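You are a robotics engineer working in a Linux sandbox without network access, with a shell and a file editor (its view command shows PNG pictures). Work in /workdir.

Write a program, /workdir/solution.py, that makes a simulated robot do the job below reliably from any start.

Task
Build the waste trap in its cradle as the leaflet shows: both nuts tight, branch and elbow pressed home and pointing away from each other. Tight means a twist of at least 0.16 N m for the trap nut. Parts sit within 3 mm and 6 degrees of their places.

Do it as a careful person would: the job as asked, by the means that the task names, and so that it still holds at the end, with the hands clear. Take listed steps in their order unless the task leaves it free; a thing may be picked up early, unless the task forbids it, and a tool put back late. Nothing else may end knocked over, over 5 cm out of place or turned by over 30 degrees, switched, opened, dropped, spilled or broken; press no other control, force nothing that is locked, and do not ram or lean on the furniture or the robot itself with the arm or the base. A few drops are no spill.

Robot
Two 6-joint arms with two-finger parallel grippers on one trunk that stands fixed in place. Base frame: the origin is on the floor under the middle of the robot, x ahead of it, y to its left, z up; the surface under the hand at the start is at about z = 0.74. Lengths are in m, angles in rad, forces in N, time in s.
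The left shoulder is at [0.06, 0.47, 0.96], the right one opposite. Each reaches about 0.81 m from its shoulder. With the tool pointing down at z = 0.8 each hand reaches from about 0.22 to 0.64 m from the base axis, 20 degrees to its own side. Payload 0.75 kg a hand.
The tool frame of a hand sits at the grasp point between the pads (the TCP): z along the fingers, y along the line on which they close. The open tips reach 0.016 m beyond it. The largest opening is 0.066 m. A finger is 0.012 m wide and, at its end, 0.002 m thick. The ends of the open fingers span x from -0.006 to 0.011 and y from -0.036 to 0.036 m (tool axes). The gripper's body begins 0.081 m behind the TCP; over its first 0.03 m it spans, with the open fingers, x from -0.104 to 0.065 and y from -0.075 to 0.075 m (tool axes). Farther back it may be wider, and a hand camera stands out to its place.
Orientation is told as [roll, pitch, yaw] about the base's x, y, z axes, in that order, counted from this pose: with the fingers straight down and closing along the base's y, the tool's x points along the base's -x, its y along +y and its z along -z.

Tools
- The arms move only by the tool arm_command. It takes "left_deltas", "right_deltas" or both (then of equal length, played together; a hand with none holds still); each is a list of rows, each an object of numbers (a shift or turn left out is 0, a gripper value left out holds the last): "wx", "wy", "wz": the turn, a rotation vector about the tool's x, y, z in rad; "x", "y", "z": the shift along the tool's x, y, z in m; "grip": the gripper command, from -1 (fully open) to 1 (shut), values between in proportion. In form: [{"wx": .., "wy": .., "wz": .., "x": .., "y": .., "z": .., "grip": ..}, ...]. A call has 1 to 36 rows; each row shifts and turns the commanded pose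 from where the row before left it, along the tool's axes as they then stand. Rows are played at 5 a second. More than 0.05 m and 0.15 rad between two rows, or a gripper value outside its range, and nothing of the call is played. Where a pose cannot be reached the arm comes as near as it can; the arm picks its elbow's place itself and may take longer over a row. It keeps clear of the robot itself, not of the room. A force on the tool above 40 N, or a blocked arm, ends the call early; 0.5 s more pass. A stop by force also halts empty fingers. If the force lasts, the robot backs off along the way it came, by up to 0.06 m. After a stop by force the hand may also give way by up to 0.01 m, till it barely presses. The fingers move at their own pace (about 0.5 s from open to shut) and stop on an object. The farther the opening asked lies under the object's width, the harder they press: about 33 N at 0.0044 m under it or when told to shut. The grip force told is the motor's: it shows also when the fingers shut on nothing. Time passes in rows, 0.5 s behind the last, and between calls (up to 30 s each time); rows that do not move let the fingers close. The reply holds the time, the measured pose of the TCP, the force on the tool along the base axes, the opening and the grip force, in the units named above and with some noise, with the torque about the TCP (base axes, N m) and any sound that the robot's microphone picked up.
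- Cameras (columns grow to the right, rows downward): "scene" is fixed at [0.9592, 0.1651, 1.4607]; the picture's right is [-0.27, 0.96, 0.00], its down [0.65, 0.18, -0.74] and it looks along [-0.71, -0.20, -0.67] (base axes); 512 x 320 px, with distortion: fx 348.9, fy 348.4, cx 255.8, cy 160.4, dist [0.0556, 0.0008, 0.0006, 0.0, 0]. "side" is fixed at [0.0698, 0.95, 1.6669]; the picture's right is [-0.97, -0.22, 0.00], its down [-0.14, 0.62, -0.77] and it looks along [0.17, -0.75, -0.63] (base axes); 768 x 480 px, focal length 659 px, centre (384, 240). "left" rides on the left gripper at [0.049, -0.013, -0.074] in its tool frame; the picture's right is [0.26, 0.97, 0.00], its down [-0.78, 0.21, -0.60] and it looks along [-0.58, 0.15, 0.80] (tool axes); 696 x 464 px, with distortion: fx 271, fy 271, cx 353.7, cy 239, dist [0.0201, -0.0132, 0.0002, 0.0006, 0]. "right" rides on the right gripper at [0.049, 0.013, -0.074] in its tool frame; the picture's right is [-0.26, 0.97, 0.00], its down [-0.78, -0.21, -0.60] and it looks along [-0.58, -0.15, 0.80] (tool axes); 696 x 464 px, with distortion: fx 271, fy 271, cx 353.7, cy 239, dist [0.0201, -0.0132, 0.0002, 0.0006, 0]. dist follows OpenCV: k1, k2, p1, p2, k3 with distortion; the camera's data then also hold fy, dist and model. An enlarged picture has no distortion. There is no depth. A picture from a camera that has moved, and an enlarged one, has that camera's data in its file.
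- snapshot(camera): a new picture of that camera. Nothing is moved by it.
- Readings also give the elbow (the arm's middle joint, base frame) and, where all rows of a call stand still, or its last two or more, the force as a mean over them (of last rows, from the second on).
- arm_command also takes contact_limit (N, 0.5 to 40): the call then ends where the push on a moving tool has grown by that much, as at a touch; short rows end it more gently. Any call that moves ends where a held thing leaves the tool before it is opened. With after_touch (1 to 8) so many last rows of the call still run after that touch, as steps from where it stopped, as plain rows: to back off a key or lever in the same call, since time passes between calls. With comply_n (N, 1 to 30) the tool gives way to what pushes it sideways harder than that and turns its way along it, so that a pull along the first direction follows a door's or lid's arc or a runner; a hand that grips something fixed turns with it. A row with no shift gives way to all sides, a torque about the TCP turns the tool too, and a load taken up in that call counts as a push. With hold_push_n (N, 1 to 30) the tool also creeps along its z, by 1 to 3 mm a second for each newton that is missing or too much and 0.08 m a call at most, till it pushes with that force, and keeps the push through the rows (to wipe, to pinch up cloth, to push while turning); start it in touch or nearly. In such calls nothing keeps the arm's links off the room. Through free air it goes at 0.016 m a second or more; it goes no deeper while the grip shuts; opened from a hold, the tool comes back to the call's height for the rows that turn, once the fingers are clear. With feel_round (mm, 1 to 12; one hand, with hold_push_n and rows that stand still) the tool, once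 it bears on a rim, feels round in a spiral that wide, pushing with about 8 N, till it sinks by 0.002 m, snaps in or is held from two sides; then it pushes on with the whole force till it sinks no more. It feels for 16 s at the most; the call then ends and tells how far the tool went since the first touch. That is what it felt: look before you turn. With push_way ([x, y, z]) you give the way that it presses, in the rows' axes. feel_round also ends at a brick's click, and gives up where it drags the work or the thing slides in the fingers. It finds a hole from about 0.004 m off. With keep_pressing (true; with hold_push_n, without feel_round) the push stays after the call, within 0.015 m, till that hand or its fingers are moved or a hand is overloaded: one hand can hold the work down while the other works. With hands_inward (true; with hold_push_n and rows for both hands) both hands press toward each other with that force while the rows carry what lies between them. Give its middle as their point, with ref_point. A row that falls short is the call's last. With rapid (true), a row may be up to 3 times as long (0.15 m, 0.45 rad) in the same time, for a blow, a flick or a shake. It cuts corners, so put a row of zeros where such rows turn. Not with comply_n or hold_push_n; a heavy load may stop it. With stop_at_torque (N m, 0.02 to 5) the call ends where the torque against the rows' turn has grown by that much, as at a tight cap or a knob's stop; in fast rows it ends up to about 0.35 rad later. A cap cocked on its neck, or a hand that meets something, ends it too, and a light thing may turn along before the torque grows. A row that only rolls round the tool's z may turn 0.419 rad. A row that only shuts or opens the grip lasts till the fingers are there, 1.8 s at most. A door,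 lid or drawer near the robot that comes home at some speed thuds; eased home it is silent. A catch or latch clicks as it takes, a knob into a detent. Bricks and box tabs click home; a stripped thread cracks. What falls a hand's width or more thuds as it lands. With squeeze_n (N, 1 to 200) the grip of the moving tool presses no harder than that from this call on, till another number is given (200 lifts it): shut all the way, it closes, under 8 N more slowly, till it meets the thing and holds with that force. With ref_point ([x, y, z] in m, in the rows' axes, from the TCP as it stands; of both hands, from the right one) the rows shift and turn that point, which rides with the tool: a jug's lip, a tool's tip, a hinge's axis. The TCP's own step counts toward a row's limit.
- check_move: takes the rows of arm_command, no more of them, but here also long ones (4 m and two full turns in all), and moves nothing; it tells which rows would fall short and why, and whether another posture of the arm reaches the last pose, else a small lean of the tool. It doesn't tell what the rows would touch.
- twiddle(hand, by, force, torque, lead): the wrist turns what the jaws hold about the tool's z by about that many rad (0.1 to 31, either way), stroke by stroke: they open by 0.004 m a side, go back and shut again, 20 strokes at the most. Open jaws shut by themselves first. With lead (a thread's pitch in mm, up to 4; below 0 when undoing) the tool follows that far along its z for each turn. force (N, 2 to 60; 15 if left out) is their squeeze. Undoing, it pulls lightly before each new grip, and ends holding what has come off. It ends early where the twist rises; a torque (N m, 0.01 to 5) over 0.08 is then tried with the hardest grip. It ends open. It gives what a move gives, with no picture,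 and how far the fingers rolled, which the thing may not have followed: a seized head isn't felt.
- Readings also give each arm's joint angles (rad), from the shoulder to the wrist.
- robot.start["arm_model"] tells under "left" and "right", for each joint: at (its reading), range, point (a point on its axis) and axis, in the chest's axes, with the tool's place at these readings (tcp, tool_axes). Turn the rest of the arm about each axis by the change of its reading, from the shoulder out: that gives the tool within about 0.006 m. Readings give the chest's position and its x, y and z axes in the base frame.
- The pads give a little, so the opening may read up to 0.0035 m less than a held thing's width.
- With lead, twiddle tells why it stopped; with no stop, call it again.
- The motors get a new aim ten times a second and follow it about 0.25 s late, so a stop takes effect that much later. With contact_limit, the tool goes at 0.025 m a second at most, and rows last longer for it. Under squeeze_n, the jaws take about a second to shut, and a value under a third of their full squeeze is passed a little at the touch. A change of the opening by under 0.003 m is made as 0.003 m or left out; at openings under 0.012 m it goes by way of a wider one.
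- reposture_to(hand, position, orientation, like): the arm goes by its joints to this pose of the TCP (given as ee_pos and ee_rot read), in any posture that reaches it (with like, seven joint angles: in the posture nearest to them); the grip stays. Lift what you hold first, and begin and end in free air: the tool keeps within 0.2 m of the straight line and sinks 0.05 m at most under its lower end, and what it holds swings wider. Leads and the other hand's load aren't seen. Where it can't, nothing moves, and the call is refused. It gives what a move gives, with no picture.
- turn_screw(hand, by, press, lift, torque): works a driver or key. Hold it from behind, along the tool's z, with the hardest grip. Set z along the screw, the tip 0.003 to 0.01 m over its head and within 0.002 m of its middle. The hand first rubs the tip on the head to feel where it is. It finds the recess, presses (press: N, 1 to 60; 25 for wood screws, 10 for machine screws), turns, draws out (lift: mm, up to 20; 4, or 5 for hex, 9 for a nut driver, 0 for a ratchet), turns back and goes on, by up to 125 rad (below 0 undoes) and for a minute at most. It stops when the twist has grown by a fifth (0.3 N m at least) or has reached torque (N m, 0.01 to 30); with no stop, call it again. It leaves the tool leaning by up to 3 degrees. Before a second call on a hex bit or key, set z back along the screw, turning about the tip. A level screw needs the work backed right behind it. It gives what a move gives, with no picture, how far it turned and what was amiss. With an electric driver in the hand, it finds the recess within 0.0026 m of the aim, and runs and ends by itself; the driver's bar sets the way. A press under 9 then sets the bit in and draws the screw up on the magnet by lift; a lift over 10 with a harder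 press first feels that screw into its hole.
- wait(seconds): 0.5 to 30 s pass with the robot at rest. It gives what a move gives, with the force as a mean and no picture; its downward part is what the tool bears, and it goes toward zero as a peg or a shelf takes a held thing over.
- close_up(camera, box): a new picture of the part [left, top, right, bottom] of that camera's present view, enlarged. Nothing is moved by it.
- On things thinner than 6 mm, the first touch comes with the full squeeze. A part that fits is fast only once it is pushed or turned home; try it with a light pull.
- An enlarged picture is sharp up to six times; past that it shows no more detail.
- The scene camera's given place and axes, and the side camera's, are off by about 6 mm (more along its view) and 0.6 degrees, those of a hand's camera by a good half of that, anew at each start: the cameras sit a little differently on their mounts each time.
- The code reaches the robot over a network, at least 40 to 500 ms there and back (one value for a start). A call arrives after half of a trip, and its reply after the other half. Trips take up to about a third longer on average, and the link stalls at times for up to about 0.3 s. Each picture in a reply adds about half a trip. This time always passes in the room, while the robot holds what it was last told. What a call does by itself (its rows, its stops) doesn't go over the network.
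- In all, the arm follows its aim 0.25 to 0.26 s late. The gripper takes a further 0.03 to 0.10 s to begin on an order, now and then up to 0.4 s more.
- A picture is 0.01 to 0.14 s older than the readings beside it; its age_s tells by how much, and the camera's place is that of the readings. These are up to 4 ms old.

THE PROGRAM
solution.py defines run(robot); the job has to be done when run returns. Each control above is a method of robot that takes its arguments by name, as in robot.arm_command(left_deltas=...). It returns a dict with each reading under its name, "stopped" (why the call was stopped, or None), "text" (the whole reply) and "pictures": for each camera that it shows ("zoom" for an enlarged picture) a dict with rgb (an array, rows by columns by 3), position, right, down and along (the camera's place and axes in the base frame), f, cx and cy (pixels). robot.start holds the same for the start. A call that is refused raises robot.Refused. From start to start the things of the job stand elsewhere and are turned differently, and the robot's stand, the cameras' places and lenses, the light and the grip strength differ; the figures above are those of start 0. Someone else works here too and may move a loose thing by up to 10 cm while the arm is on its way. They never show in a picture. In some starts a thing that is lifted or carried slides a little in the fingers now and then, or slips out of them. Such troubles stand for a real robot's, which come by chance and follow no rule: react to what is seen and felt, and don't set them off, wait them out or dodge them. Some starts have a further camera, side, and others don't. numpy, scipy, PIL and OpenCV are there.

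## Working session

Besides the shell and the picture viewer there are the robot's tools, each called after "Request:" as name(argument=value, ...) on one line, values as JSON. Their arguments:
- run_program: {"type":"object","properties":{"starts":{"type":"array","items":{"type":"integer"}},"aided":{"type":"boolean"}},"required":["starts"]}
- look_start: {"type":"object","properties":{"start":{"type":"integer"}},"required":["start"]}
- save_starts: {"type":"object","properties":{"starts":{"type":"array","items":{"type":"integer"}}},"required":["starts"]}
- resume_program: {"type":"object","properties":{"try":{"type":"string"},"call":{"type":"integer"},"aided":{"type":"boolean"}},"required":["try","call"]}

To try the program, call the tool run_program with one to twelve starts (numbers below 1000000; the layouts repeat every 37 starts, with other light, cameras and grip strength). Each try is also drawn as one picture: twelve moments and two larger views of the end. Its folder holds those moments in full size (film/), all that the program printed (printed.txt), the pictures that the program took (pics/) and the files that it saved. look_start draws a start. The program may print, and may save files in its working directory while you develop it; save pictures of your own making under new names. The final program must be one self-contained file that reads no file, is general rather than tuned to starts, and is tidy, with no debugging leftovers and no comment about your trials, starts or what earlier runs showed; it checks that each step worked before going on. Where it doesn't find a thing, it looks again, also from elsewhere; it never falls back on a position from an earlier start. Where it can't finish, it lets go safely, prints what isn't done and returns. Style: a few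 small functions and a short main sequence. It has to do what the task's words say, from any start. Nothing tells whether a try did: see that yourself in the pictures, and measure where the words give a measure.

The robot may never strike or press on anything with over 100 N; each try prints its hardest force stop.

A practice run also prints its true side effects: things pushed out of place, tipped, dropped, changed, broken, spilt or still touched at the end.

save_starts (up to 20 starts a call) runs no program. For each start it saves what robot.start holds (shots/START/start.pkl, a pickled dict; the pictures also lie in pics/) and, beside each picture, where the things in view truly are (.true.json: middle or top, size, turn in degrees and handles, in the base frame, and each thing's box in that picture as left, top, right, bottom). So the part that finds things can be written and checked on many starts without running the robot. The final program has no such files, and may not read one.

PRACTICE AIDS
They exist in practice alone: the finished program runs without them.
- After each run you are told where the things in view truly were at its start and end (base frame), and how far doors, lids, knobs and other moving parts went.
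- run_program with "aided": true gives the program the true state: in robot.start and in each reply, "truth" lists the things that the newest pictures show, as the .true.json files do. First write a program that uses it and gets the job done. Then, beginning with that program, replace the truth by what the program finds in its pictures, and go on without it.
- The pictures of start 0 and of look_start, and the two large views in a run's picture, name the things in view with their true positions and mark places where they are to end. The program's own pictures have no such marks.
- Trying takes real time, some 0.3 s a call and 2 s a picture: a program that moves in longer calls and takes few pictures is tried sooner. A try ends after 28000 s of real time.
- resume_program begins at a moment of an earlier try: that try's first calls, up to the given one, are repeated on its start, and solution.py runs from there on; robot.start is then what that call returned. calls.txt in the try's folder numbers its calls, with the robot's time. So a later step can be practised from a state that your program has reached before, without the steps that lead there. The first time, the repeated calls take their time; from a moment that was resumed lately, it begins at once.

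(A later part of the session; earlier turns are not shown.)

```bash
cd /workdir && cat src/30_kinematics.py src/40_arm.py src/50_bench.py
```

```text
# ---------------------------------------------------------------- kinematics

TOOL_DOWN = pose(np.diag([-1., 1., -1.]))
FLANGE = pose(np.c_[-Z, Y, X])
MOVING = [0, 1, 3, 4, 5, 6]


class Kinematics:
    """Joint angles are: swing, shoulder and elbow pitch, forearm roll, wrist pitch, tool roll."""

    def __init__(self, model, chest):
        point = np.array(model["point"])[MOVING] + chest
        tool = pose(Rotation.from_matrix(np.transpose(model["tool_axes"])).as_matrix(), np.add(model["tcp"], chest))
        self.shoulder = point[1]
        self.upper, self.fore, self.hand = norm(np.diff([*point[[1, 2, 4]], tool[:3, 3]], axis=0), axis=1)
        q = self.solve(tool)[0]
        self.sign = np.sign((self.jacobian(q)[3:].T * np.array(model["axis"])[MOVING]).sum(1))
        self.zero = np.array(model["at"])[MOVING] - self.sign * q
        self.limits = np.sort((np.array(model["range"])[MOVING].T - self.zero) * self.sign, axis=0)

    def links(self, q):
        """Frames of the six joints and of the tool."""
        frames, T = [], shift(self.shoulder)
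        for i, (axis, length) in enumerate(zip((Z, Y, Y, X, Y, X), (0, self.upper, self.fore, 0, 0, self.hand))):
            frames.append(T @ turn(axis, q[..., i]))
            T = frames[-1] @ shift(X * length)
        return frames + [T @ FLANGE]

    def tool(self, q):
        return self.links(q)[-1]

    def jacobian(self, q):
        *frames, tool = self.links(q)
        axes = np.array([T[:3, k] for T, k in zip(frames, (2, 1, 1, 0, 1, 0))])
        return np.c_[np.cross(axes, tool[:3, 3] - np.array(frames)[:, :3, 3]), axes].T

    def solve(self, T, wrist=1):
        """Joint angles for tool poses, with the wrist bent down (1) or up (-1), and the reach to spare."""
        w = T[..., :3, 3] - self.hand * T[..., :3, 2] - self.shoulder
        d = norm(w, axis=-1)
        elbow = np.arccos(np.clip((d * d - self.upper ** 2 - self.fore ** 2) / (2 * self.upper * self.fore), -1, 1))
        lift = np.arctan2(self.fore * np.sin(elbow), self.upper + self.fore * np.cos(elbow))
        heading, pitch = np.arctan2(w[..., 1], w[..., 0]), -np.arcsin(w[..., 2] / d) - lift
        W = inv(turn(Z, heading) @ turn(Y, pitch + elbow)) @ T @ inv(FLANGE)
        q = [heading, pitch, elbow, np.arctan2(wrist * W[..., 1, 0], -wrist * W[..., 2, 0]),
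             wrist * np.arccos(np.clip(W[..., 0, 0], -1, 1)), np.arctan2(wrist * W[..., 0, 1], wrist * W[..., 0, 2])]
        return np.stack(q, -1), self.upper + self.fore - d

    def ease(self, T, wrist=1):
        """How freely the arm reaches tool poses: 0 at its limits, 1 and more with room to spare."""
        q, spare = self.solve(T, wrist)
        room = np.minimum(q - self.limits[0], self.limits[1] - q)
        return np.min([spare / .025, room[..., 1] / .1, room[..., 2:].min(-1) / .25, (wrist * q[..., 4] - .2) / .25], axis=0)

# ---------------------------------------------------------------- one arm

TICK = 1.6e-3
OPEN = .066
STIFFNESS = np.array([43, 265, 227, 10.4, 37, 10.4])
LEAD = np.array([[2, -4, 3, 2, 2, 3], [-2, -40, -9, -2, -6, -3]]) * 1e-3
LEAD_SPREAD = np.array([3, 18, 6, 4, 5, 6]) * 1e-3
FINGER = np.array([(16, 0, 8.5, 2), (-6, -4, 13.5, 9.5), (-48, -24, 26, 22), (-81, -24, 26, 22)]) * MM
HOUSING = [((-35, -75, -135), (35, 75, -81)), ((-108, -25, -150), (-35, 25, -85)),
           ((33, -33, -100), (66, 33, -60)), ((-40, -40, -260), (40, 40, -135))]


def finger_points(gap, heights, spread=0):
    """Points along the edges of both fingers, in the tool frame."""
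    low, high, thick = (np.interp(heights, FINGER[::-1, 0], column[::-1]) for column in FINGER.T[1:])
    points = np.vstack([np.c_[x, gap / 2 + y, heights] for x in (low - spread, (low + high) / 2, high + spread)
                        for y in (0 * thick - spread, thick + spread)])
    return np.array([points, points * [1, -1, 1]])


def box_points(low, high, step=20):
    grid = np.stack(np.meshgrid(*[np.linspace(a, b, (b - a) // step + 2) for a, b in zip(low, high)]), -1)
    return grid[((grid == low) | (grid == high)).any(-1)] * MM


def hand_points(gap):
    fingers = finger_points(gap, np.array([16, 8, 0, -10, -22, -35, -48, -64]) * MM)
    return np.vstack([*fingers, *(box_points(*box) for box in HOUSING)])


class Arm:
    """Moves an arm exactly in spite of its soft joints, and takes pictures with its camera."""

    def __init__(self, robot, name):
        self.robot, self.name = robot, name
        self.kin = Kinematics(robot.start["arm_model"][name], robot.start["chest position"])
        self.note(robot.start)
        picture = robot.start["pictures"][name]
        axes = np.transpose([picture[key] for key in ("right", "down", "along")])
        self.mount = inv(self.kin.tool(self.q)) @ pose(Rotation.from_matrix(axes).as_matrix(), picture["position"])
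        self.lens = {key: picture[key] for key in ("f", "cx", "cy", "rgb")}
        self.tint = np.percentile(blueness(picture["rgb"])[picture["rgb"][..., 1] > 50], 20)
        self.lead, self.bias = LEAD.copy(), np.zeros(6)
        self.aim, self.nudged, self.load = self.q, None, None

    def note(self, reply):
        self.q = (np.array(reply[self.name + "_joint angles"])[MOVING] - self.kin.zero) * self.kin.sign
        self.gap = reply[self.name + "_finger_gap"]
        self.reply = reply

    @property
    def wrist(self):
        return 1 if self.q[4] >= 0 else -1

    @property
    def tool(self):
        return self.kin.tool(self.q + self.bias)

    def joints(self, T, wrist=None):
        return self.kin.solve(T, wrist or self.wrist)[0] - self.bias

    def leading(self, start, q):
        """The aim that brings the joints from start to q against their friction."""
        return q + self.lead.mean(0) + np.sign(np.round((q - start) / TICK)) * (self.lead[0] - self.lead[1]) / 2

    def course(self, start, q):
        """The joint angles passed in a jump: each joint sticks till its aim leads enough."""
        aims = np.linspace(start, self.leading(start, q), int(np.abs(q - start).max() / .03) + 4)
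        return np.clip(start, aims - self.lead[0], aims - self.lead[1])

    def reposture(self, aim):
        """Tells whether the robot takes the arm to an aim by its joints."""
        T, like = self.kin.tool(aim), np.insert(aim * self.kin.sign + self.kin.zero, 2, 0)
        angles = Rotation.from_matrix((T @ TOOL_DOWN)[:3, :3]).as_euler("xyz")
        try:
            self.note(self.robot.reposture_to(hand=self.name, position=T[:3, 3].tolist(), orientation=angles.tolist(),
                                              like=like.tolist()))
        except self.robot.Refused as refusal:
            log('REFUSED', refusal, self.q, aim)
            return False
        self.aim = self.q if self.reply["stopped"] else aim
        return True

    def jump(self, q):
        """Goes to joint angles by the joints."""
        aim = self.leading(self.q, q)
        if not (self.reposture(aim) or self.play([aim])) or self.reply["stopped"]:
            log('JUMP', self.q, q, self.reply["stopped"])
            raise Trouble(f"the {self.name} arm is stopped on its way")

    def play(self, aims, **options):
        """Commands a series of joint angles. Tells whether all of them were played."""
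        steps = []
        for a, b in zip([self.aim, *aims], aims):
            tools = self.kin.tool(np.linspace(a, b, 9))
            count = max(norm(np.diff(tools[:, :3, 3], axis=0), axis=1).max() / .04,
                        norm(rotvec(inv(tools[:-1]) @ tools[1:]), axis=1).max() / .13)
            steps += list(np.linspace(a, b, int(8 * count) + 2)[1:])
        for first in range(0, len(steps), 36):
            poses = self.kin.tool(np.array([self.aim, *steps[first:first + 36]]))
            rows = [dict(zip(("x", "y", "z", "wx", "wy", "wz"), map(float, [*T[:3, 3], *rotvec(T)])))
                    for T in inv(poses[:-1]) @ poses[1:]]
            self.command(rows, **options)
            self.aim = steps[first + len(rows) - 1]
            if self.reply["stopped"] or "out of reach" in self.reply["text"]:
                log('STOP', self.reply['stopped'], [l for l in self.reply['text'].split('\n') if not l.startswith(('left_', 'right_', 'chest', 't:'))])
                self.relax()
                return False
        return True

    def command(self, rows, **options):
        try:
            self.note(self.robot.arm_command(**{self.name + "_deltas": rows}, **options))
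        except self.robot.Refused as refusal:
            raise Trouble(f"the {self.name} arm refuses: {refusal}")

    def relax(self):
        """Aims at where the arm is, which ends any push."""
        reply = self.reply
        if not self.reposture(self.leading(self.q, self.q)):
            self.aim = self.q
        self.reply = reply

    def push(self, force, rows=12, **options):
        """Pushes straight down with a force."""
        self.command([{}] * rows, hold_push_n=force, push_way=(-self.tool[2, :3]).tolist(), **options)

    def glide(self, path, free=True, **options):
        """Follows joint angles, leading each joint by what friction holds back. Free moves tell how much."""
        before = last = self.q
        lead, way, aims = self.aim - self.q, np.zeros(6, int), []
        for q in np.unwrap([self.q, *path], axis=0)[1:]:
            moves = np.abs(q - last) > .6 * TICK
            way, last = np.where(moves, np.sign(q - last), way), np.where(moves, q, last)
            lead = np.where(way > 0, self.lead[0], np.where(way < 0, self.lead[1], lead))
            aims.append(last + lead)
        done = self.play(aims + aims[-1:], **options)
        if done and free:
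            lead, ways = self.aim - self.q, np.array([way > 0, way < 0])
            slid = (self.q - before) * way > 5 * TICK
            self.lead += .7 * (lead - self.lead) * (ways & (slid | ((lead - self.lead) * way > 0)))
            self.lead = np.clip(self.lead, LEAD - LEAD_SPREAD, LEAD + LEAD_SPREAD)
        return done

    def line(self, T, pace=.012):
        """Joint angles along the straight way to a tool pose."""
        start = self.tool
        way, twist = T[:3, 3] - start[:3, 3], rotvec(T @ inv(start))
        count = int(max(norm(way), .15 * norm(twist)) / pace) + 1
        parts = np.arange(1, count + 1) / count
        turned = turn(twist, parts * norm(twist))[:, :3, :3] @ start[:3, :3]
        return self.joints(pose(turned, start[:3, 3] + parts[:, None] * way))

    def nudge(self, T, point):
        """A small move toward a pose, exact for a point on the load. The sticky shoulder stays still."""
        change, J = T @ inv(self.tool), self.kin.jacobian(self.q + self.bias)
        J[:3] += np.cross(J[3:].T, point - self.tool[:3, 3]).T
        weights = np.array([1, 1, .6, .04, .04, .04])
        miss = np.r_[apply(change, point) - point, rotvec(change)]
        step = np.linalg.lstsq(weights[:, None] * J * [1, 0, 1, 1, 1, 1], weights * miss)[0]
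        slack = self.q + self.lead.mean(0)
        aim = step + np.where((np.abs(step) > TICK) & ((self.aim - slack) * step < 0), slack, self.aim)
        if self.aim is not self.nudged:
            aim[1] = slack[1]
        self.play([aim, aim])
        self.nudged = self.aim

    def grip(self, gap, **options):
        self.command([{"grip": float(np.clip(1 - 2 * gap / OPEN, -1, 1))}, {}], **options)

    def look(self, points=None, margin=.02, box=None):
        """An enlarged picture that shows the points, or else the box or the camera's whole view."""
        whole = np.array(self.lens["rgb"].shape[1::-1], float)
        if points is not None:
            lens = View(self.lens, self.tool @ self.mount)
            pixels, border = lens.project(points).clip(0, whole), margin * lens.scale(np.mean(points, 0))
            size = whole * np.clip(((np.ptp(pixels, axis=0) + 2 * border) / whole).max(), 1 / 6, 1)
            corner = np.clip((pixels.min(0) + pixels.max(0) - size) / 2, 0, whole - size)
            box = (*corner, *(corner + size))
        picture = self.robot.close_up(camera=self.name, box=[int(v) for v in box or (0, 0, *whole)])["pictures"]["zoom"]
        return View(picture, self.tool @ self.mount, self.blind_spots(self.tool, self.gap), self.tint)

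    @staticmethod
    def blind_spots(tool, gap):
        return [apply(tool, finger) for finger in finger_points(gap, [.017, -.006, -.048], 1.2 * MM)]

    def find_fingers(self, views):
        """Corrects the camera's place on the hand from the dark fingers in pictures of equal frame."""
        bright = np.max([cv2.GaussianBlur(view.rgb.max(2), (0, 0), 1) for view in views], axis=0)
        dark = bright < .42 * np.percentile(bright, 75)
        depth = ndimage.distance_transform_edt(~dark) - ndimage.distance_transform_edt(dark)
        depth = ndimage.gaussian_filter(depth - .5 * np.sign(depth), 1)
        lines = finger_points(self.gap, np.linspace(.0154, -.006, 8)).reshape(2, 6, 8, 3)
        edges = np.vstack([*lines[:, 0], *lines[:, 5], *lines[:, [2, 2, 2], 0]])
        view = views[0]

        def misfit(offset):
            pixels = view.project(apply(view.at @ inv(self.mount), edges - offset * MM))
            return np.r_[ndimage.map_coordinates(depth, pixels.T[::-1], order=1, mode="nearest"), offset / 4]

        fits = [least_squares(misfit, guess, loss="soft_l1") for guess in 4 * np.r_[np.eye(3), -np.eye(3)]]
        best = min(fits, key=lambda fit: fit.cost)
        self.mount = shift(best.x * MM) @ self.mount
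        log('fingers', best.x, best.cost)


# ---------------------------------------------------------------- the bench and moves across it

TABLE, BOARD, RIM = .74, .758, .863
PLATFORM, SHOULDER = ((-1, -1, 0), (.17, 1, .833)), ((-1, .39, 0), (.14, .55, 1))
FIXTURES = np.array([[(-210, -350, -130), (130, 350, -105)], [(-41, -82, -130), (41, 82, -38)]]
                    + [[(-118, y - 32, -130), (-102, y + 32, -95)] for y in (-150, 150)]
                    + [[(35, y - 15, -130), (65, y + 15, -95)] for y in (-260, -170, 170, 260)]) * MM
PARTS = [LONG_PIPE, SHORT_PIPE, WASHER, WASHER, NUT, NUT, BRANCH, ELBOW]


class Bench:
    """What is known of the work: the bend in its cradle, the loose parts, those built in, and the newest."""

    def __init__(self, robot):
        self.arms = [Arm(robot, name) for name in ("left", "right")]
        self.bend = Thing(BEND, shift([.47, 0, RIM]))
        self.loose, self.built, self.newest, self.tried_grasps = [], [], [], []

    def things(self, *but):
        return [thing for thing in (self.bend, *self.loose, *self.built, *self.newest) if thing not in but]

    def missing(self, *but):
        known = [thing.shape for thing in self.things(*but)]
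        return [shape for shape in dict.fromkeys(PARTS) if known.count(shape) < PARTS.count(shape)]

    def bears(self, thing):
        """Whether a thing lies on the board or on the table."""
        ahead, across, _ = np.abs(apply(inv(self.bend.at), thing.middle))
        return ahead < .24 and across < .46 and TABLE - .012 < thing.skin[:, 2].min() < BOARD + .022

    def around(self, thing, *but):
        """The things that may hide a thing."""
        return [other for other in self.things(thing, *but) if norm(other.middle - thing.middle) < .16]

    def distance(self, points, skip=()):
        """From points to the nearest thing or fixture."""
        local = apply(inv(self.bend.at), points)
        leaflet = np.maximum(.9 * (.19 - local[..., 0] + .5 * (points[..., 2] - TABLE)),
                             np.maximum(np.abs(local[..., 1]) - .3, points[..., 2] - 1.005))
        robot = np.minimum(box_distance(points, *PLATFORM), box_distance(np.abs(points), *SHOULDER))
        d = np.min([points[..., 2] - TABLE, robot, leaflet], axis=0)
        low = points[..., 2] < RIM
        d[low] = np.min([d[low]] + [box_distance(local[low], *box) for box in FIXTURES], axis=0)
        for thing in self.things(*skip):
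            near = ((points - thing.middle) ** 2).sum(-1) < (thing.shape.radius + .04) ** 2
            d[near] = np.minimum(d[near], thing.distance(points[near]))
        return d

    def clearance(self, tools, points, skip=(), slack=0):
        """For tool poses: how far the points that ride on it stay from everything, less some slack for its body."""
        chunks, slack = np.array_split(tools, len(tools) // 400 + 1), slack * (-points[:, 2] / .06).clip(0, 1)
        return np.concatenate([(self.distance(apply(chunk, points), skip) - slack).min(-1) for chunk in chunks])

    def shaded(self, eyes, target, skip=()):
        """For camera places: whether things stand in the way to a point."""
        way = eyes - target
        points = target + unit(way)[:, None] * np.arange(.045, .16, .01)[:, None].clip(0, norm(way, axis=1)[:, None, None])
        return self.distance(points, skip).min(1) < .012

    def travel(self, arm, q):
        """Takes an arm to joint angles on a clear way, after parking the other one."""
        for other in self.arms:
            if other is not arm and not is_parked(other):
                self.steer(other, parking(other))
        self.steer(arm, q)

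    def steer(self, arm, q):
        points = np.vstack([hand_points(arm.gap), *([arm.load.skin] if arm.load else [])])
        routes = []
        for height in (0, .92, .97, 1.02, 1.07, 1.12, 1.17):
            corners = np.array([arm.q, *raised(arm, arm.q, height), *raised(arm, q, height)[::-1], q])
            tools = arm.kin.tool(np.concatenate([arm.course(a, b) for a, b in zip(corners, corners[1:])]) + arm.bias)
            room = self.clearance(tools, points)
            away = norm(tools[:, None, :3, 3] - tools[[0, -1], :3, 3], axis=-1)
            wanted = np.minimum((np.minimum(room[[0, -1]], .01) - .003 + .4 * away).min(1), .035)
            routes.append(((room - wanted).min(), corners, room))
            if routes[-1][0] >= 0:
                break
        if routes[-1][0] < -.004: r = max(routes, key=lambda route: route[0]); log('ROUTE', np.array([r[0] for r in routes]) * 1e3, 'room', np.array([r[2][0], r[2].min(), r[2][-1]]) * 1e3, r[2].argmin(), len(r[2]))
        for corner in max(routes, key=lambda route: route[0])[1][1:]:
            arm.jump(corner)

    def nearest_arm(self, point):
        return min(self.arms, key=lambda arm: norm(arm.kin.shoulder - point))

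    def viewpoint(self, arm, target, distance, tilt=10, swivel=0, roll=0):
        """Joint angles, near the wished tool angles, from which the camera sees a point past the fingers."""
        tilts, swivels, ranges = (a.ravel() for a in np.meshgrid(np.arange(-20, 61, 10), np.arange(-60, 61, 20),
                                                                 distance + np.arange(5) * .03))
        way = target - arm.kin.shoulder
        tools = turn(Z, np.arctan2(way[1], way[0]) + swivels * DEG) @ leaning(tilts * DEG) @ turn(Z, roll * DEG)
        sight = arm.mount[:3, 3] + ranges[:, None] * (arm.mount[:3, :3] @ unit([0, -.35, 1]))
        tools[:, :3, 3] = target - (tools[:, :3, :3] @ sight[..., None])[..., 0]
        fault = np.abs(tilts - tilt) / 10 + np.abs(swivels - swivel) / 20 + (ranges - distance) / .03
        fault += 100 * np.maximum(.8 - arm.kin.ease(tools), 0)
        fault += 6 * self.shaded(apply(tools, arm.mount[:3, 3]), target)
        fault += 2000 * np.maximum(.03 - self.clearance(tools, hand_points(OPEN)), 0)
        return arm.joints(tools[fault.argmin()], 1)


def leaning(tilt):
    """The tool pointing down and, by the tilt, ahead."""
    return turn(Y, -tilt) @ TOOL_DOWN


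def parking(arm):
    return arm.joints(shift(arm.kin.shoulder + [.27, 0, .12]) @ TOOL_DOWN, 1)


def is_parked(arm):
    return np.abs(arm.aim - parking(arm)).max() < .1


def raised(arm, q, height):
    """Joint angles on the way up to a height: straight up, and drawn in where the reach ends."""
    T, wrist = arm.kin.tool(q + arm.bias), 1 if q[4] >= 0 else -1
    rise = height - T[2, 3]
    if rise < .02:
        return []
    inward = unit((arm.kin.shoulder - T[:3, 3]) * [1, 1, 0])
    tools = shift(rise * Z + np.arange(0, .2, .01)[:, None] * inward) @ T
    above = arm.joints(tools[(arm.kin.solve(tools, wrist)[1] > .015).argmax()], wrist)
    return [np.clip(above, *(arm.kin.limits + [[.05], [-.05]]))]
```

```bash
cd /workdir && cat src/60_finding.py src/70_planning.py
```

```text
# ---------------------------------------------------------------- finding the parts

ANY_TURN = pose(Rotation.random(5000, random_state=0).as_matrix())
WIDE = (90, 0, 606, 344)
BEND_BELLY = box_points((-22, -60, -70), (22, 60, -38))


def resting(view, shape, point, floor, turns):
    """Poses of a shape that rests at a height with its middle in line with a point."""
    heights = floor - ((shape.skin[::4] - shape.middle) @ turns[:, 2, :3].T).min(0)
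    return shift(view.ground(view.project(point), heights)) @ turns @ shift(-shape.middle)


def outline_guesses(view, shape, point, floor, blob):
    """The resting poses whose outlines agree best with a blob."""
    poses = resting(view, shape, point, floor, ANY_TURN if shape in (BRANCH, ELBOW) else ANY_TURN[:1500])
    facing = shift(view.eye) @ swing(Z, point - view.eye)
    cell = 4 * MM / norm(point - view.eye)
    local = apply(inv(facing) @ poses, shape.skin)
    u, v = np.moveaxis(np.int32(local[..., :2] / local[..., 2:] / cell + 18).clip(0, 35), -1, 0)
    outlines = np.zeros((len(poses), 36, 36), bool)
    outlines[np.arange(len(poses))[:, None], u, v] = True
    outlines = np.float32(ndimage.binary_closing(outlines, np.ones((1, 2, 2)))).reshape(len(poses), -1)
    moves, cells = np.mgrid[-4:5, -4:5].reshape(2, -1).T, np.mgrid[-17.5:18, -17.5:18].reshape(2, -1).T
    rays = np.insert((moves[:, None] + cells) * cell, 2, 1, axis=-1)
    seen = np.float32(view.sample(blob, apply(facing, rays)))
    shared = outlines @ seen.T
    overlap = shared / (outlines.sum(1)[:, None] + seen.sum(1) - shared)
    return [Thing(shape, shift(facing[:3, :2] @ moves[overlap[i].argmax()] * 4 * MM) @ poses[i])
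            for i in np.argsort(-overlap.max(1))[:60]]


def identify(bench, view, point, red):
    """Which part makes the blob at a point, and how it lies."""
    def rated(thing, score):
        covered = (view.cover(thing) & blob).sum() / max(blob.sum(), 1)
        return thing, score * min(covered / .85, 1) * min(view.share(thing, known) / .8, 1) * bench.bears(thing)

    found, known = blobs(bench, view, red), bench.things()
    if not found:
        return None
    point, blob = min(found, key=lambda blob: norm(blob[0] - point))
    floor = np.interp(box_distance(apply(inv(bench.bend.at), point)[:2], *FIXTURES[0, :, :2]), (-.03, .02), (BOARD, TABLE))
    for lying in (False, True):
        results = []
        for shape in [shape for shape in bench.missing(*bench.loose) if (shape is WASHER) == red]:
            if lying:
                guesses = best_of([result for guess in outline_guesses(view, shape, point, floor, blob)
                                   for result in view.slide(guess, .006, known, (-.12, 0, .12))], 10)
            else:
                guesses = view.slide(Thing(shape, resting(view, shape, point, floor, np.eye(4)[None])[0]), .06, known)
                guesses += [result for guess, _ in guesses for result in view.slide(guess, .02, known)]
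            results += [rated(*view.refine(guess, known)) for guess, _ in guesses]
        results += [rated(*view.orient(view.track(thing, known)[0], known)) for thing, _ in best_of(results, 1 + 3 * lying)]
        for thing, score in best_of(results, 1):
            log('identify', lying, point, [(NAMES[t.shape], round(c, 2)) for t, c in best_of(results, 4)])
            if score > (.55 if lying else .63):
                return thing
    return None


def blobs(bench, view, red):
    """Pale or red patches over the table that nothing known explains: their places and pixels."""
    pixels = np.dstack(np.meshgrid(*map(np.arange, view.free.shape[::-1])))
    ground = view.ground(pixels, BOARD)
    ahead, across, _ = np.moveaxis(apply(inv(bench.bend.at), ground), -1, 0)
    area = ((ground - view.eye) @ view.at[:3, 2] / view.f) ** 2
    mask = np.uint8(view.red if red else view.pale) & (np.abs(across) < .47) & (ahead > -.26)
    mask &= view.ground(pixels, PLATFORM[1][2])[..., 0] > PLATFORM[1][0] + .008
    labels = cv2.connectedComponents(mask)[1]
    beyond, cut = (np.bincount(labels.ravel(), weights.ravel())[labels] for weights in (
        area * (ahead > .2), 1 - cv2.erode(view.free, np.ones((3, 3)))))
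    mask &= ~((beyond > np.where(cut > 0, 5e-4, 6e-3)) & (ahead > .14))
    cv2.fillConvexPoly(mask, view.hull(apply(bench.bend.at, BEND_BELLY)), 0)
    for thing in bench.things():
        mask &= 1 - view.cover(thing, 3 * MM)
    count, labels = cv2.connectedComponents(mask if red else cv2.morphologyEx(mask, cv2.MORPH_OPEN, np.ones((3, 3))))
    sizes = np.bincount(labels.ravel(), area.ravel(), count)
    return [(view.ground(pixels[labels == i].mean(0), BOARD + .025), np.uint8(labels == i))
            for i in 1 + np.argsort(-sizes[1:]) if sizes[i] > (1.5e-4 if red else 5e-4)]


def relook(bench, arm, thing, span=.03):
    """Corrects a thing's pose from a new picture. Tells whether it is there, or None if it is hidden."""
    view, others = arm.look(thing.skin, span * .7 + .006), bench.around(thing)
    if view.share(thing, others) < .3:
        return None
    seen, score = view.track(thing, others, span)
    if span > .025 and bench.bears(thing):
        seen, score = view.orient(seen, others)
    there = is_real(view, seen, score) and bool(bench.bears(seen) or not bench.bears(thing))
    log('relook', NAMES[thing.shape], there, '%.2f' % score, (seen.middle - thing.middle) * 1e3, seen.middle * 1e3); draw(view, [seen], 'relook')
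    if there:
        thing.at = steadied(seen, thing.at)
    return there


def follow(bench, arm):
    """Tells whether the trap is seen. If the loose board has slid, all that is known is shifted along with it."""
    trap = Thing(joined(bench.bend, *bench.built), bench.bend.at)
    others = bench.newest + ([Thing(arm.load.shape, arm.tool @ arm.load.at)] if arm.load else [])
    for span in (.03, .1):
        view = arm.look(trap.skin, span)
        places = [view.ground(view.project(guess.middle), trap.middle[2]) for guess, _ in view.slide(trap, span, others)]
        seen, score = best_of([view.fit(Thing(trap.shape, shift(place - trap.middle) @ trap.at), others,
                                        (4, 2.5, 1.6, 1, .6), (.02, .006)) for place in [trap.middle, *places]], 1)[0]
        moved, turned = seen.middle - trap.middle, rotvec(seen.at @ inv(trap.at))
        log('FOLLOW %.2f' % score, moved * 1e3, turned / DEG); draw(view, [seen], 'follow')
        if score > .5 and abs(moved[2]) < .006:
            for thing in bench.things() if norm(moved[:2]) > .004 else ():
                thing.at = shift(moved * [1, 1, 0]) @ about(trap.middle, turn(Z, turned[2])) @ thing.at
            return True
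    return False


def steadied(thing, before):
    """A fitted pose, set upright if it nearly is, and without a turn that leaves the shape the same."""
    axis = thing.at[:3, 2]
    if thing.shape in (LONG_PIPE, SHORT_PIPE, WASHER) and axis @ [-.3, 0, 1] < 0:
        axis = -axis
    R = thing.at if thing.shape in (BRANCH, ELBOW) else before
    R = swing(R[:3, 2], Z if angle_between(axis, Z) < 4 * DEG else axis) @ pose(R[:3, :3])
    return shift(thing.middle) @ R @ shift(-thing.shape.middle)


def is_real(view, thing, score):
    """Whether a fit is good and has its shape's colour."""
    pixels = (view.cover(thing) & view.free) > 0
    coloured = view.red if thing.shape is WASHER else view.paleness > .35
    return bool(score > .45 and pixels.any() and coloured[pixels].mean() > .1)


def inspect(bench, spot, distance, swivel=0):
    """Looks at a spot, forgets the parts that have left it, and makes out new ones. Returns the doubtful places."""
    arm, doubts = bench.nearest_arm(spot), []
    arm.grip(OPEN)
    bench.travel(arm, bench.viewpoint(arm, spot, distance, 0, swivel))
    for thing in list(bench.loose):
        if norm(thing.middle - spot) < .1 and relook(bench, arm, thing) is False:
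            bench.loose.remove(thing)
    if not bench.missing():
        return doubts
    view = arm.look(box=WIDE); draw(view, bench.things(), 'wide')
    for red in (True, False):
        for point, _ in blobs(bench, view, red):
            if norm(point - spot) < .16 and any((shape is WASHER) == red for shape in bench.missing()):
                zoom = arm.look(point + .06 * np.r_[np.eye(3), -np.eye(3)], .015)
                thing = identify(bench, zoom, point, red); draw(zoom, [thing] if thing else [], 'ident')
                if not thing:
                    doubts.append(point)
                elif all(other.distance(thing.skin).min() > -.002 or norm(other.middle - thing.middle) > .035
                         for other in bench.things()):
                    bench.loose.append(thing)
    return doubts


def survey(bench, start, enough):
    """Looks over the bench, outward from a point and then from other sides, till enough is known."""
    for swivel, distance in ((0, .3), (40, .24), (-40, .24)):
        queue, spot = [apply(bench.bend.at, [x, y, -.085]) for x in (-.14, -.02, .1) for y in (-.3, -.1, .1, .3)], start
        while queue and not enough():
            spot = queue.pop(int(np.argmin([norm((other - spot) * [1, 2, 1]) for other in queue])))
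            for point in inspect(bench, spot, distance, swivel):
                if not enough() and all(thing.distance(point) > .02 for thing in bench.things()):
                    inspect(bench, point, .2, -swivel)


def locate(bench, shape, near, suits):
    """A loose part of a shape, freshly seen. Of two, both must be found; one that lies on the work goes first."""
    for _ in range(3):
        survey(bench, near, lambda: shape not in bench.missing())
        loose = [thing for thing in bench.loose if thing.shape is shape]
        if shape in bench.missing() or not loose:
            break
        thing = min(loose, key=lambda thing: (bench.bears(thing), not suits(thing), norm(thing.middle - near)))
        inspect(bench, thing.middle, .2)
        if thing in bench.loose:
            return thing
        near = thing.middle
    raise Trouble("it is nowhere to be seen")


def find_bend(bench):
    """Finds the bend in wide pictures of the bench, roughly."""
    for y in (.07, -.07, .2, -.2):
        spot = np.array([.47, y, .82])
        arm = bench.nearest_arm(spot)
        bench.travel(arm, bench.viewpoint(arm, spot, .33))
        view = arm.look(box=WIDE)
        guesses = [result for x in np.arange(.34, .68, .08) for y in np.arange(-.28, .3, .08) for result in
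                   view.slide(Thing(BEND, shift([x, y, RIM])), .045, spins=(-.3, -.15, 0, .15, .3))]
        for guess, _ in best_of(guesses, 4):
            view = arm.look(guess.skin, .04)
            seen, score = view.track(guess)
            log('find bend', score, view.share(seen), seen.at[:3, 3]); draw(view, [seen], 'bend')
            if score > .62 and view.share(seen) > .7 and seen.at[2, 2] > .98 and abs(seen.at[2, 3] - RIM) < .03:
                bench.bend.at = shift([*seen.at[:2, 3], RIM]) @ turn(Z, np.arctan(seen.at[1, 0] / seen.at[0, 0]))
                return
    raise Trouble("the bend is nowhere to be seen")


def calibrate(bench):
    """Finds the offsets of the joints and the true place of the bend. Tells on which side its blue band is."""
    sights, blue = [], np.zeros(2)
    for arm in bench.arms:
        backdrops = []
        for distance, tilt, swivel, roll in ((.24, 0, 0, 0), (.17, 30, 40, 0), (.17, 10, 0, 90), (.17, 10, 0, -90),
                                             (.17, 30, -40, 0), (.15, 20, 0, 0)):
            bench.travel(arm, bench.viewpoint(arm, bench.bend.middle, distance, tilt, swivel, roll))
            if len(backdrops) < 2:
                backdrops.append(arm.look(box=(150, 140, 546, 404)))
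                if len(backdrops) == 2:
                    arm.find_fingers(backdrops)
            view = arm.look(bench.bend.skin, .03)
            seen, score = view.track(bench.bend, span=.04)
            log('bend', score, (seen.at[:3, 3] - bench.bend.at[:3, 3]) * 1e3)
            if score > .62:
                sights.append((arm, arm.q, inv(view.at) @ seen.at))
                adjust(bench, sights)
                for i, y in enumerate((.045, -.045)):
                    band = apply(seen.at, [0, y, -.025])
                    blue[i] += view.sample(view.paleness, band + .024 * unit((view.eye - band) * [1, 1, 0]))
    log('blue', blue)
    if len(sights) < 6:
        raise Trouble("the bend can't be seen well enough")
    return 1 if blue[0] > blue[1] else -1


def adjust(bench, sights):
    """Sets the joint offsets and the bend's pose that agree best with all sights of it."""
    def misfit(x):
        bias, bend = dict(zip(bench.arms, x[:12].reshape(2, 6))), shift(x[12:15]) @ turn(Z, x[15])
        errors = np.array([inv(bend) @ arm.kin.tool(q + bias[arm]) @ arm.mount @ seen for arm, q, seen in sights])
        return np.r_[errors[:, :3, 3].ravel() / MM, rotvec(errors).ravel() / (.5 * DEG),
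                     x[:12] / np.tile([.015, .008, .012, .04, .025, .04], 2), (x[14] - RIM) / .002]

    x = np.r_[np.zeros(12), bench.bend.at[:3, 3], 0]
    fit = least_squares(misfit, x, loss="soft_l1", x_scale=.01); x = fit.x
    if len(sights) > 10: log('calib', x * 1e3, np.sqrt(np.mean(fit.fun ** 2)))
    bench.arms[0].bias, bench.arms[1].bias = x[:12].reshape(2, 6)
    bench.bend.at = shift(x[12:15]) @ turn(Z, x[15])


# ---------------------------------------------------------------- choosing a grasp

# A part meets its base at the point `mouth` (in the base's frame) in the pose `rest`. From there it slides
# down by `depth`, and is then screwed or pressed down by `home`.
Seat = collections.namedtuple("Seat", "base mouth depth home rest", defaults=[0, np.eye(4)])
# A grasp is the tool's pose in the part's frame; `swing` is how far it can turn the part.
Grasp = collections.namedtuple("Grasp", "arm at width wrist cost swing", defaults=[1, 0, 0])
CRAMPED = 20  # the cost of a way on which the hand may brush something

AROUND = turn(Z, np.arange(0, 360, 15) * DEG)
BACK = shift(-.045 * Z)
SPARE = .016
PAD, TIP = np.array([[3, 0, 5], [4, 0, 16]]) * MM
STATIONS = {  # round stretches that the pads can hold: middle, axis, diameter, turns about the axis
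    LONG_PIPE: [((0, 0, 84), Z, 40, AROUND), ((0, 0, 62), Z, 40, AROUND)], SHORT_PIPE: [((0, 0, 53), Z, 40, AROUND)],
    WASHER: [], NUT: [((0, 0, 15), Z, 56, AROUND)],
    BRANCH: [((0, 0, 12), Z, 50, AROUND), ((0, 0, 32), Z, 46, AROUND), ((0, 0, 57), Z, 52, AROUND)],
    ELBOW: [((0, 0, 12), Z, 50, AROUND), ((35, 0, 46), X, 48, AROUND), ((3, 0, 33), Z, 45, AROUND[::12]),
            ((8, 0, 38), Z, 45, AROUND[::12])]}
WALLS = {WASHER: [(22.2, 3.7, 3.6)], NUT: [(23.5, 17, 7.2)]}  # walls to pinch: radius, the tips' height, thickness
STEM = apply(AROUND[::2, None], [[.02, 0, -.006], [.02, 0, -.018]]).reshape(-1, 3)  # a pipe just under a part


def opening(width):
    return min(width + SPARE, OPEN)


def tips_at(point, tilts):
    """Leaning tool poses that have the fingertips' lowest corner at a point."""
    return shift(point) @ leaning(tilts) @ shift(-TIP - np.outer(np.tanh(4 * tilts), X) * 2.5 * MM)


@functools.cache
def grasps(shape):
    """For each width at which a part can be held: the tool poses for it, in the part's frame."""
    families = []
    for middle, axis, width, turns in STATIONS[shape]:
        tools = (shift(np.multiply(middle, MM)) @ swing(Z, axis) @ turns[:, None]
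                 @ leaning(np.arange(-180, 180, 7.5) * DEG) @ shift(-PAD)).reshape(-1, 4, 4)
        families.append((width * MM, tools[shape.distance(apply(tools, hand_points((width + 2) * MM))).min(1) > 0]))
    for radius, height, thickness in np.multiply(WALLS.get(shape, []), MM):
        pinches = np.concatenate([tips_at([0, y, height], np.arange(-30, 46, 7.5) * DEG) for y in (radius, -radius)])
        families.append((thickness, (AROUND[:, None] @ pinches).reshape(-1, 4, 4)))
    for back in (0, .004, .008, .012, .024, .036):
        families = [(width, tools[shape.distance(apply(tools, hand_points(opening(width)) - back * Z)).min(1) > .0025])
                    for width, tools in families]
    return families


def pitch(grasp):
    return np.arctan2(-grasp[..., 2, 0], -grasp[..., 2, 2])


def trouble_of(bench, arm, stages, gap, target, skip=(), wrists=(1, -1)):
    """For series of tool poses (stages x options): how awkward each is, and the wrist's better bend."""
    ease = np.array([arm.kin.ease(stages, wrist).min(0) for wrist in wrists])
    cost = np.where(ease.max(0) > .15, 3 * (1 - ease.max(0).clip(0, 1.2) / 1.2) ** 2, np.inf)
    for stage in stages[:2]:
        reached = np.isfinite(cost)
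        if reached.any():
            room = bench.clearance(stage[reached], hand_points(gap), skip, slack=.008)
            cost[reached] += np.where(room > -.01, ((.012 - room).clip(0) / .009) ** 2 + CRAMPED * (room < -.002), np.inf)
    reached = np.isfinite(cost)
    cameras = stages[0][reached] @ arm.mount
    _, down, along = apply(inv(cameras), target).T
    cost[reached] += 1.5 * bench.shaded(cameras[:, :3, 3], target, skip) + 8 * (-down / along - .45).clip(0, .5)
    return cost, np.array(wrists)[ease.argmax(0)]


def blindness_cost(arm, shape, grasp, width):
    """Makes a grasp dearer in which the fingers or the part hide the pipe that it is to go on."""
    view = View(arm.lens, grasp @ arm.mount, arm.blind_spots(grasp, width))
    seen = np.mean((view.sample(view.free, STEM) > 0) & ~shape.hides(STEM, view.eye))
    return 5 * max(.5 - seen, 0) + CRAMPED * (seen < .2)


def novelty_cost(bench, tools):
    """Makes the grasps dearer that were tried on this part before."""
    return sum(2 * (norm(rotvec(tools @ inv(tried)), axis=1) < 25 * DEG) for tried in bench.tried_grasps)


def placing(bench, arm, grasp, width, seat, skip=()):
    """For grasps: how awkward the best way to the seat is, with the tool's pose at its mouth and the wrist's bend."""
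    mouth = apply(seat.base.at, seat.mouth)
    tools = (shift(mouth) @ AROUND[:, None] @ seat.rest @ grasp).reshape(-1, 4, 4)
    depth, skip = (0, (*skip, seat.base)) if width < .005 else (seat.depth, skip)
    deep = shift(-depth * Z) @ tools
    cost, wrist = trouble_of(bench, arm, np.array([deep, deep @ BACK, shift(.02 * Z) @ tools]), opening(width),
                             mouth - depth * Z, skip)
    cost = cost.reshape(len(AROUND), -1) + .5 * (1 - AROUND[:, :1, 0]) * (not np.allclose(seat.rest[:3, :3], np.eye(3)))
    best = cost.argmin(0) * len(grasp) + np.arange(len(grasp))
    return cost.min(0), tools[best], wrist[best]


def plan(bench, thing, seat):
    """The arm and grasp that suit both the part where it lies and its seat, if there are any."""
    best, least = None, np.inf
    for arm, (width, poses) in itertools.product(bench.arms, grasps(thing.shape)):
        tools = thing.at @ poses
        cost, wrist = trouble_of(bench, arm, np.array([tools, tools @ BACK, shift(.03 * Z) @ tools]), opening(width),
                                 thing.middle, (thing,))
        cost += .5 * np.hypot(1, pitch(poses) / (20 * DEG) - .6) + .6 * (pitch(poses) < 0) + 3 * (width < .01)
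        shut = bench.clearance(tools, np.vstack(finger_points(width, [TIP[2]])), (thing,))
        cost += novelty_cost(bench, tools) + ((.003 - shut).clip(0) / MM) ** 2
        for i in np.flatnonzero(cost < least) if thing.shape in (BRANCH, ELBOW) and seat.depth else ():
            cost[i] += blindness_cost(arm, thing.shape, poses[i], width)
        chosen = [i for i in np.argsort(cost)[:60] if cost[i] < least]
        if chosen:
            cost = cost[chosen] + placing(bench, arm, poses[chosen], width, seat, (thing,))[0]
            if cost.min() < least:
                i, least = chosen[cost.argmin()], cost.min()
                best = Grasp(arm, poses[i], width, wrist[i], least)
    if best: log('plan', NAMES[thing.shape], best.arm.name, 'cost %.1f' % least, 'pitch %.0f' % (pitch(best.at) / DEG), 'lean %.0f' % (angle_between((thing.at @ best.at)[:3, 2], -Z) / DEG), apply(best.at, PAD) * 1e3, best.wrist)
    return best


def shortfall(thing, seat):
    """How far a part on its base is above its final place."""
    return thing.at[2, 3] - final_place(seat)[2, 3]


def final_place(seat):
    return shift(apply(seat.base.at, seat.mouth) - (seat.depth + seat.home) * Z) @ seat.rest


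def swing_plan(bench, thing, seat, angle=0):
    """The grasp from above that turns a part on its base farthest toward an angle, and can take it down."""
    best, parts, down = None, np.linspace(0, 1, int(abs(angle) / (10 * DEG)) + 2), shift(-shortfall(thing, seat) * Z)
    for arm, (width, poses) in itertools.product(bench.arms, grasps(thing.shape)[:len(STATIONS[thing.shape])]):
        poses = poses[(pitch(poses) > -.1) & (poses[:, 2, 2] < -.55) & (np.abs(poses[:, 2, 1]) < .1)]
        tools, pads = thing.at @ turn(Z, parts * angle)[:, None] @ poses, apply(poses, PAD)
        stages = np.array([down @ tools, [tools[0] @ BACK, *tools[1:]]]).reshape(2, -1, 4, 4)
        cost = trouble_of(bench, arm, stages, opening(width), apply(down, thing.middle), (thing,), (1,))[0]
        cost = cost.reshape(len(parts), -1)
        cost[1:][np.abs(np.diff(arm.joints(tools, 1), axis=0)).max(-1) > .5] = np.inf
        cost = (np.maximum.accumulate(cost) - 4 * np.sqrt(parts)[:, None] + pitch(poses) + 10 * width
                + 60 * norm(pads[:, :2], axis=1) - 6 * pads[:, 2] + .3 * novelty_cost(bench, tools[0]))[1:]
        if cost.size and cost.min() < (best.cost if best else np.inf):
            step, i = np.unravel_index(cost.argmin(), cost.shape)
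            best = Grasp(arm, poses[i], width, 1, cost.min(), parts[step + 1] * angle)
    if best: log('swing', NAMES[thing.shape], best.arm.name, '%.0f of %.0f' % (best.swing / DEG, angle / DEG), 'pitch %.0f' % (pitch(best.at) / DEG), '%.1f' % best.cost, apply(best.at, PAD) * 1e3)
    return best


def poke_plan(bench, base, height, gap, drop, rider):
    """The way for both fingertips down along a part from a height; one is to meet the rider's high side."""
    poses = (AROUND[:, None] @ tips_at(height * Z, np.arange(0, 46, 7.5) * DEG)).reshape(-1, 4, 4)
    tools, best = base.at @ poses, None
    for arm in bench.arms:
        stages = np.array([shift(-drop * Z) @ tools, tools, tools @ BACK])
        cost = trouble_of(bench, arm, stages, gap, rider.middle, (base, rider), (1,))[0]
        cost += 2 * pitch(poses) - 5 * np.abs(tools[:, :3, 1] @ rider.at[:3, 2])
        if cost.min() < (best.cost if best else np.inf):
            best = Grasp(arm, poses[cost.argmin()], gap - SPARE, 1, cost.min())
    if best: log('poke', best.arm.name, 'pitch %.0f' % (pitch(best.at) / DEG), '%.1f' % best.cost)
    return best


def spare_seats(bench, thing):
    """Free places on the board for a part, upright or lying as it does; the handiest first."""
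    spots = np.array([[x, y, BOARD - RIM] for x in np.arange(-.16, .09, .02) for y in np.arange(-.3, .31, .02)])
    places = apply(bench.bend.at, spots)
    room = bench.distance(places[:, None] + apply(AROUND[:, None], [[.025, 0, .007], [.05, 0, .007]]).reshape(-1, 3))
    spots = spots[np.argsort(norm(places[:, :2] - [.33, 0], axis=1) + (room.min(1) < .0065))]
    lying = turn(Z, np.pi - np.arctan2(thing.at[1, 2], thing.at[0, 2])) @ pose(thing.at[:3, :3])
    lying = shift([*-apply(lying, thing.shape.middle)[:2], -apply(lying, thing.shape.skin)[:, 2].min()]) @ lying
    return [Seat(bench.bend, spot, 0, 0, rest) for rest in (np.eye(4), lying) for spot in spots[:24:4]]
```

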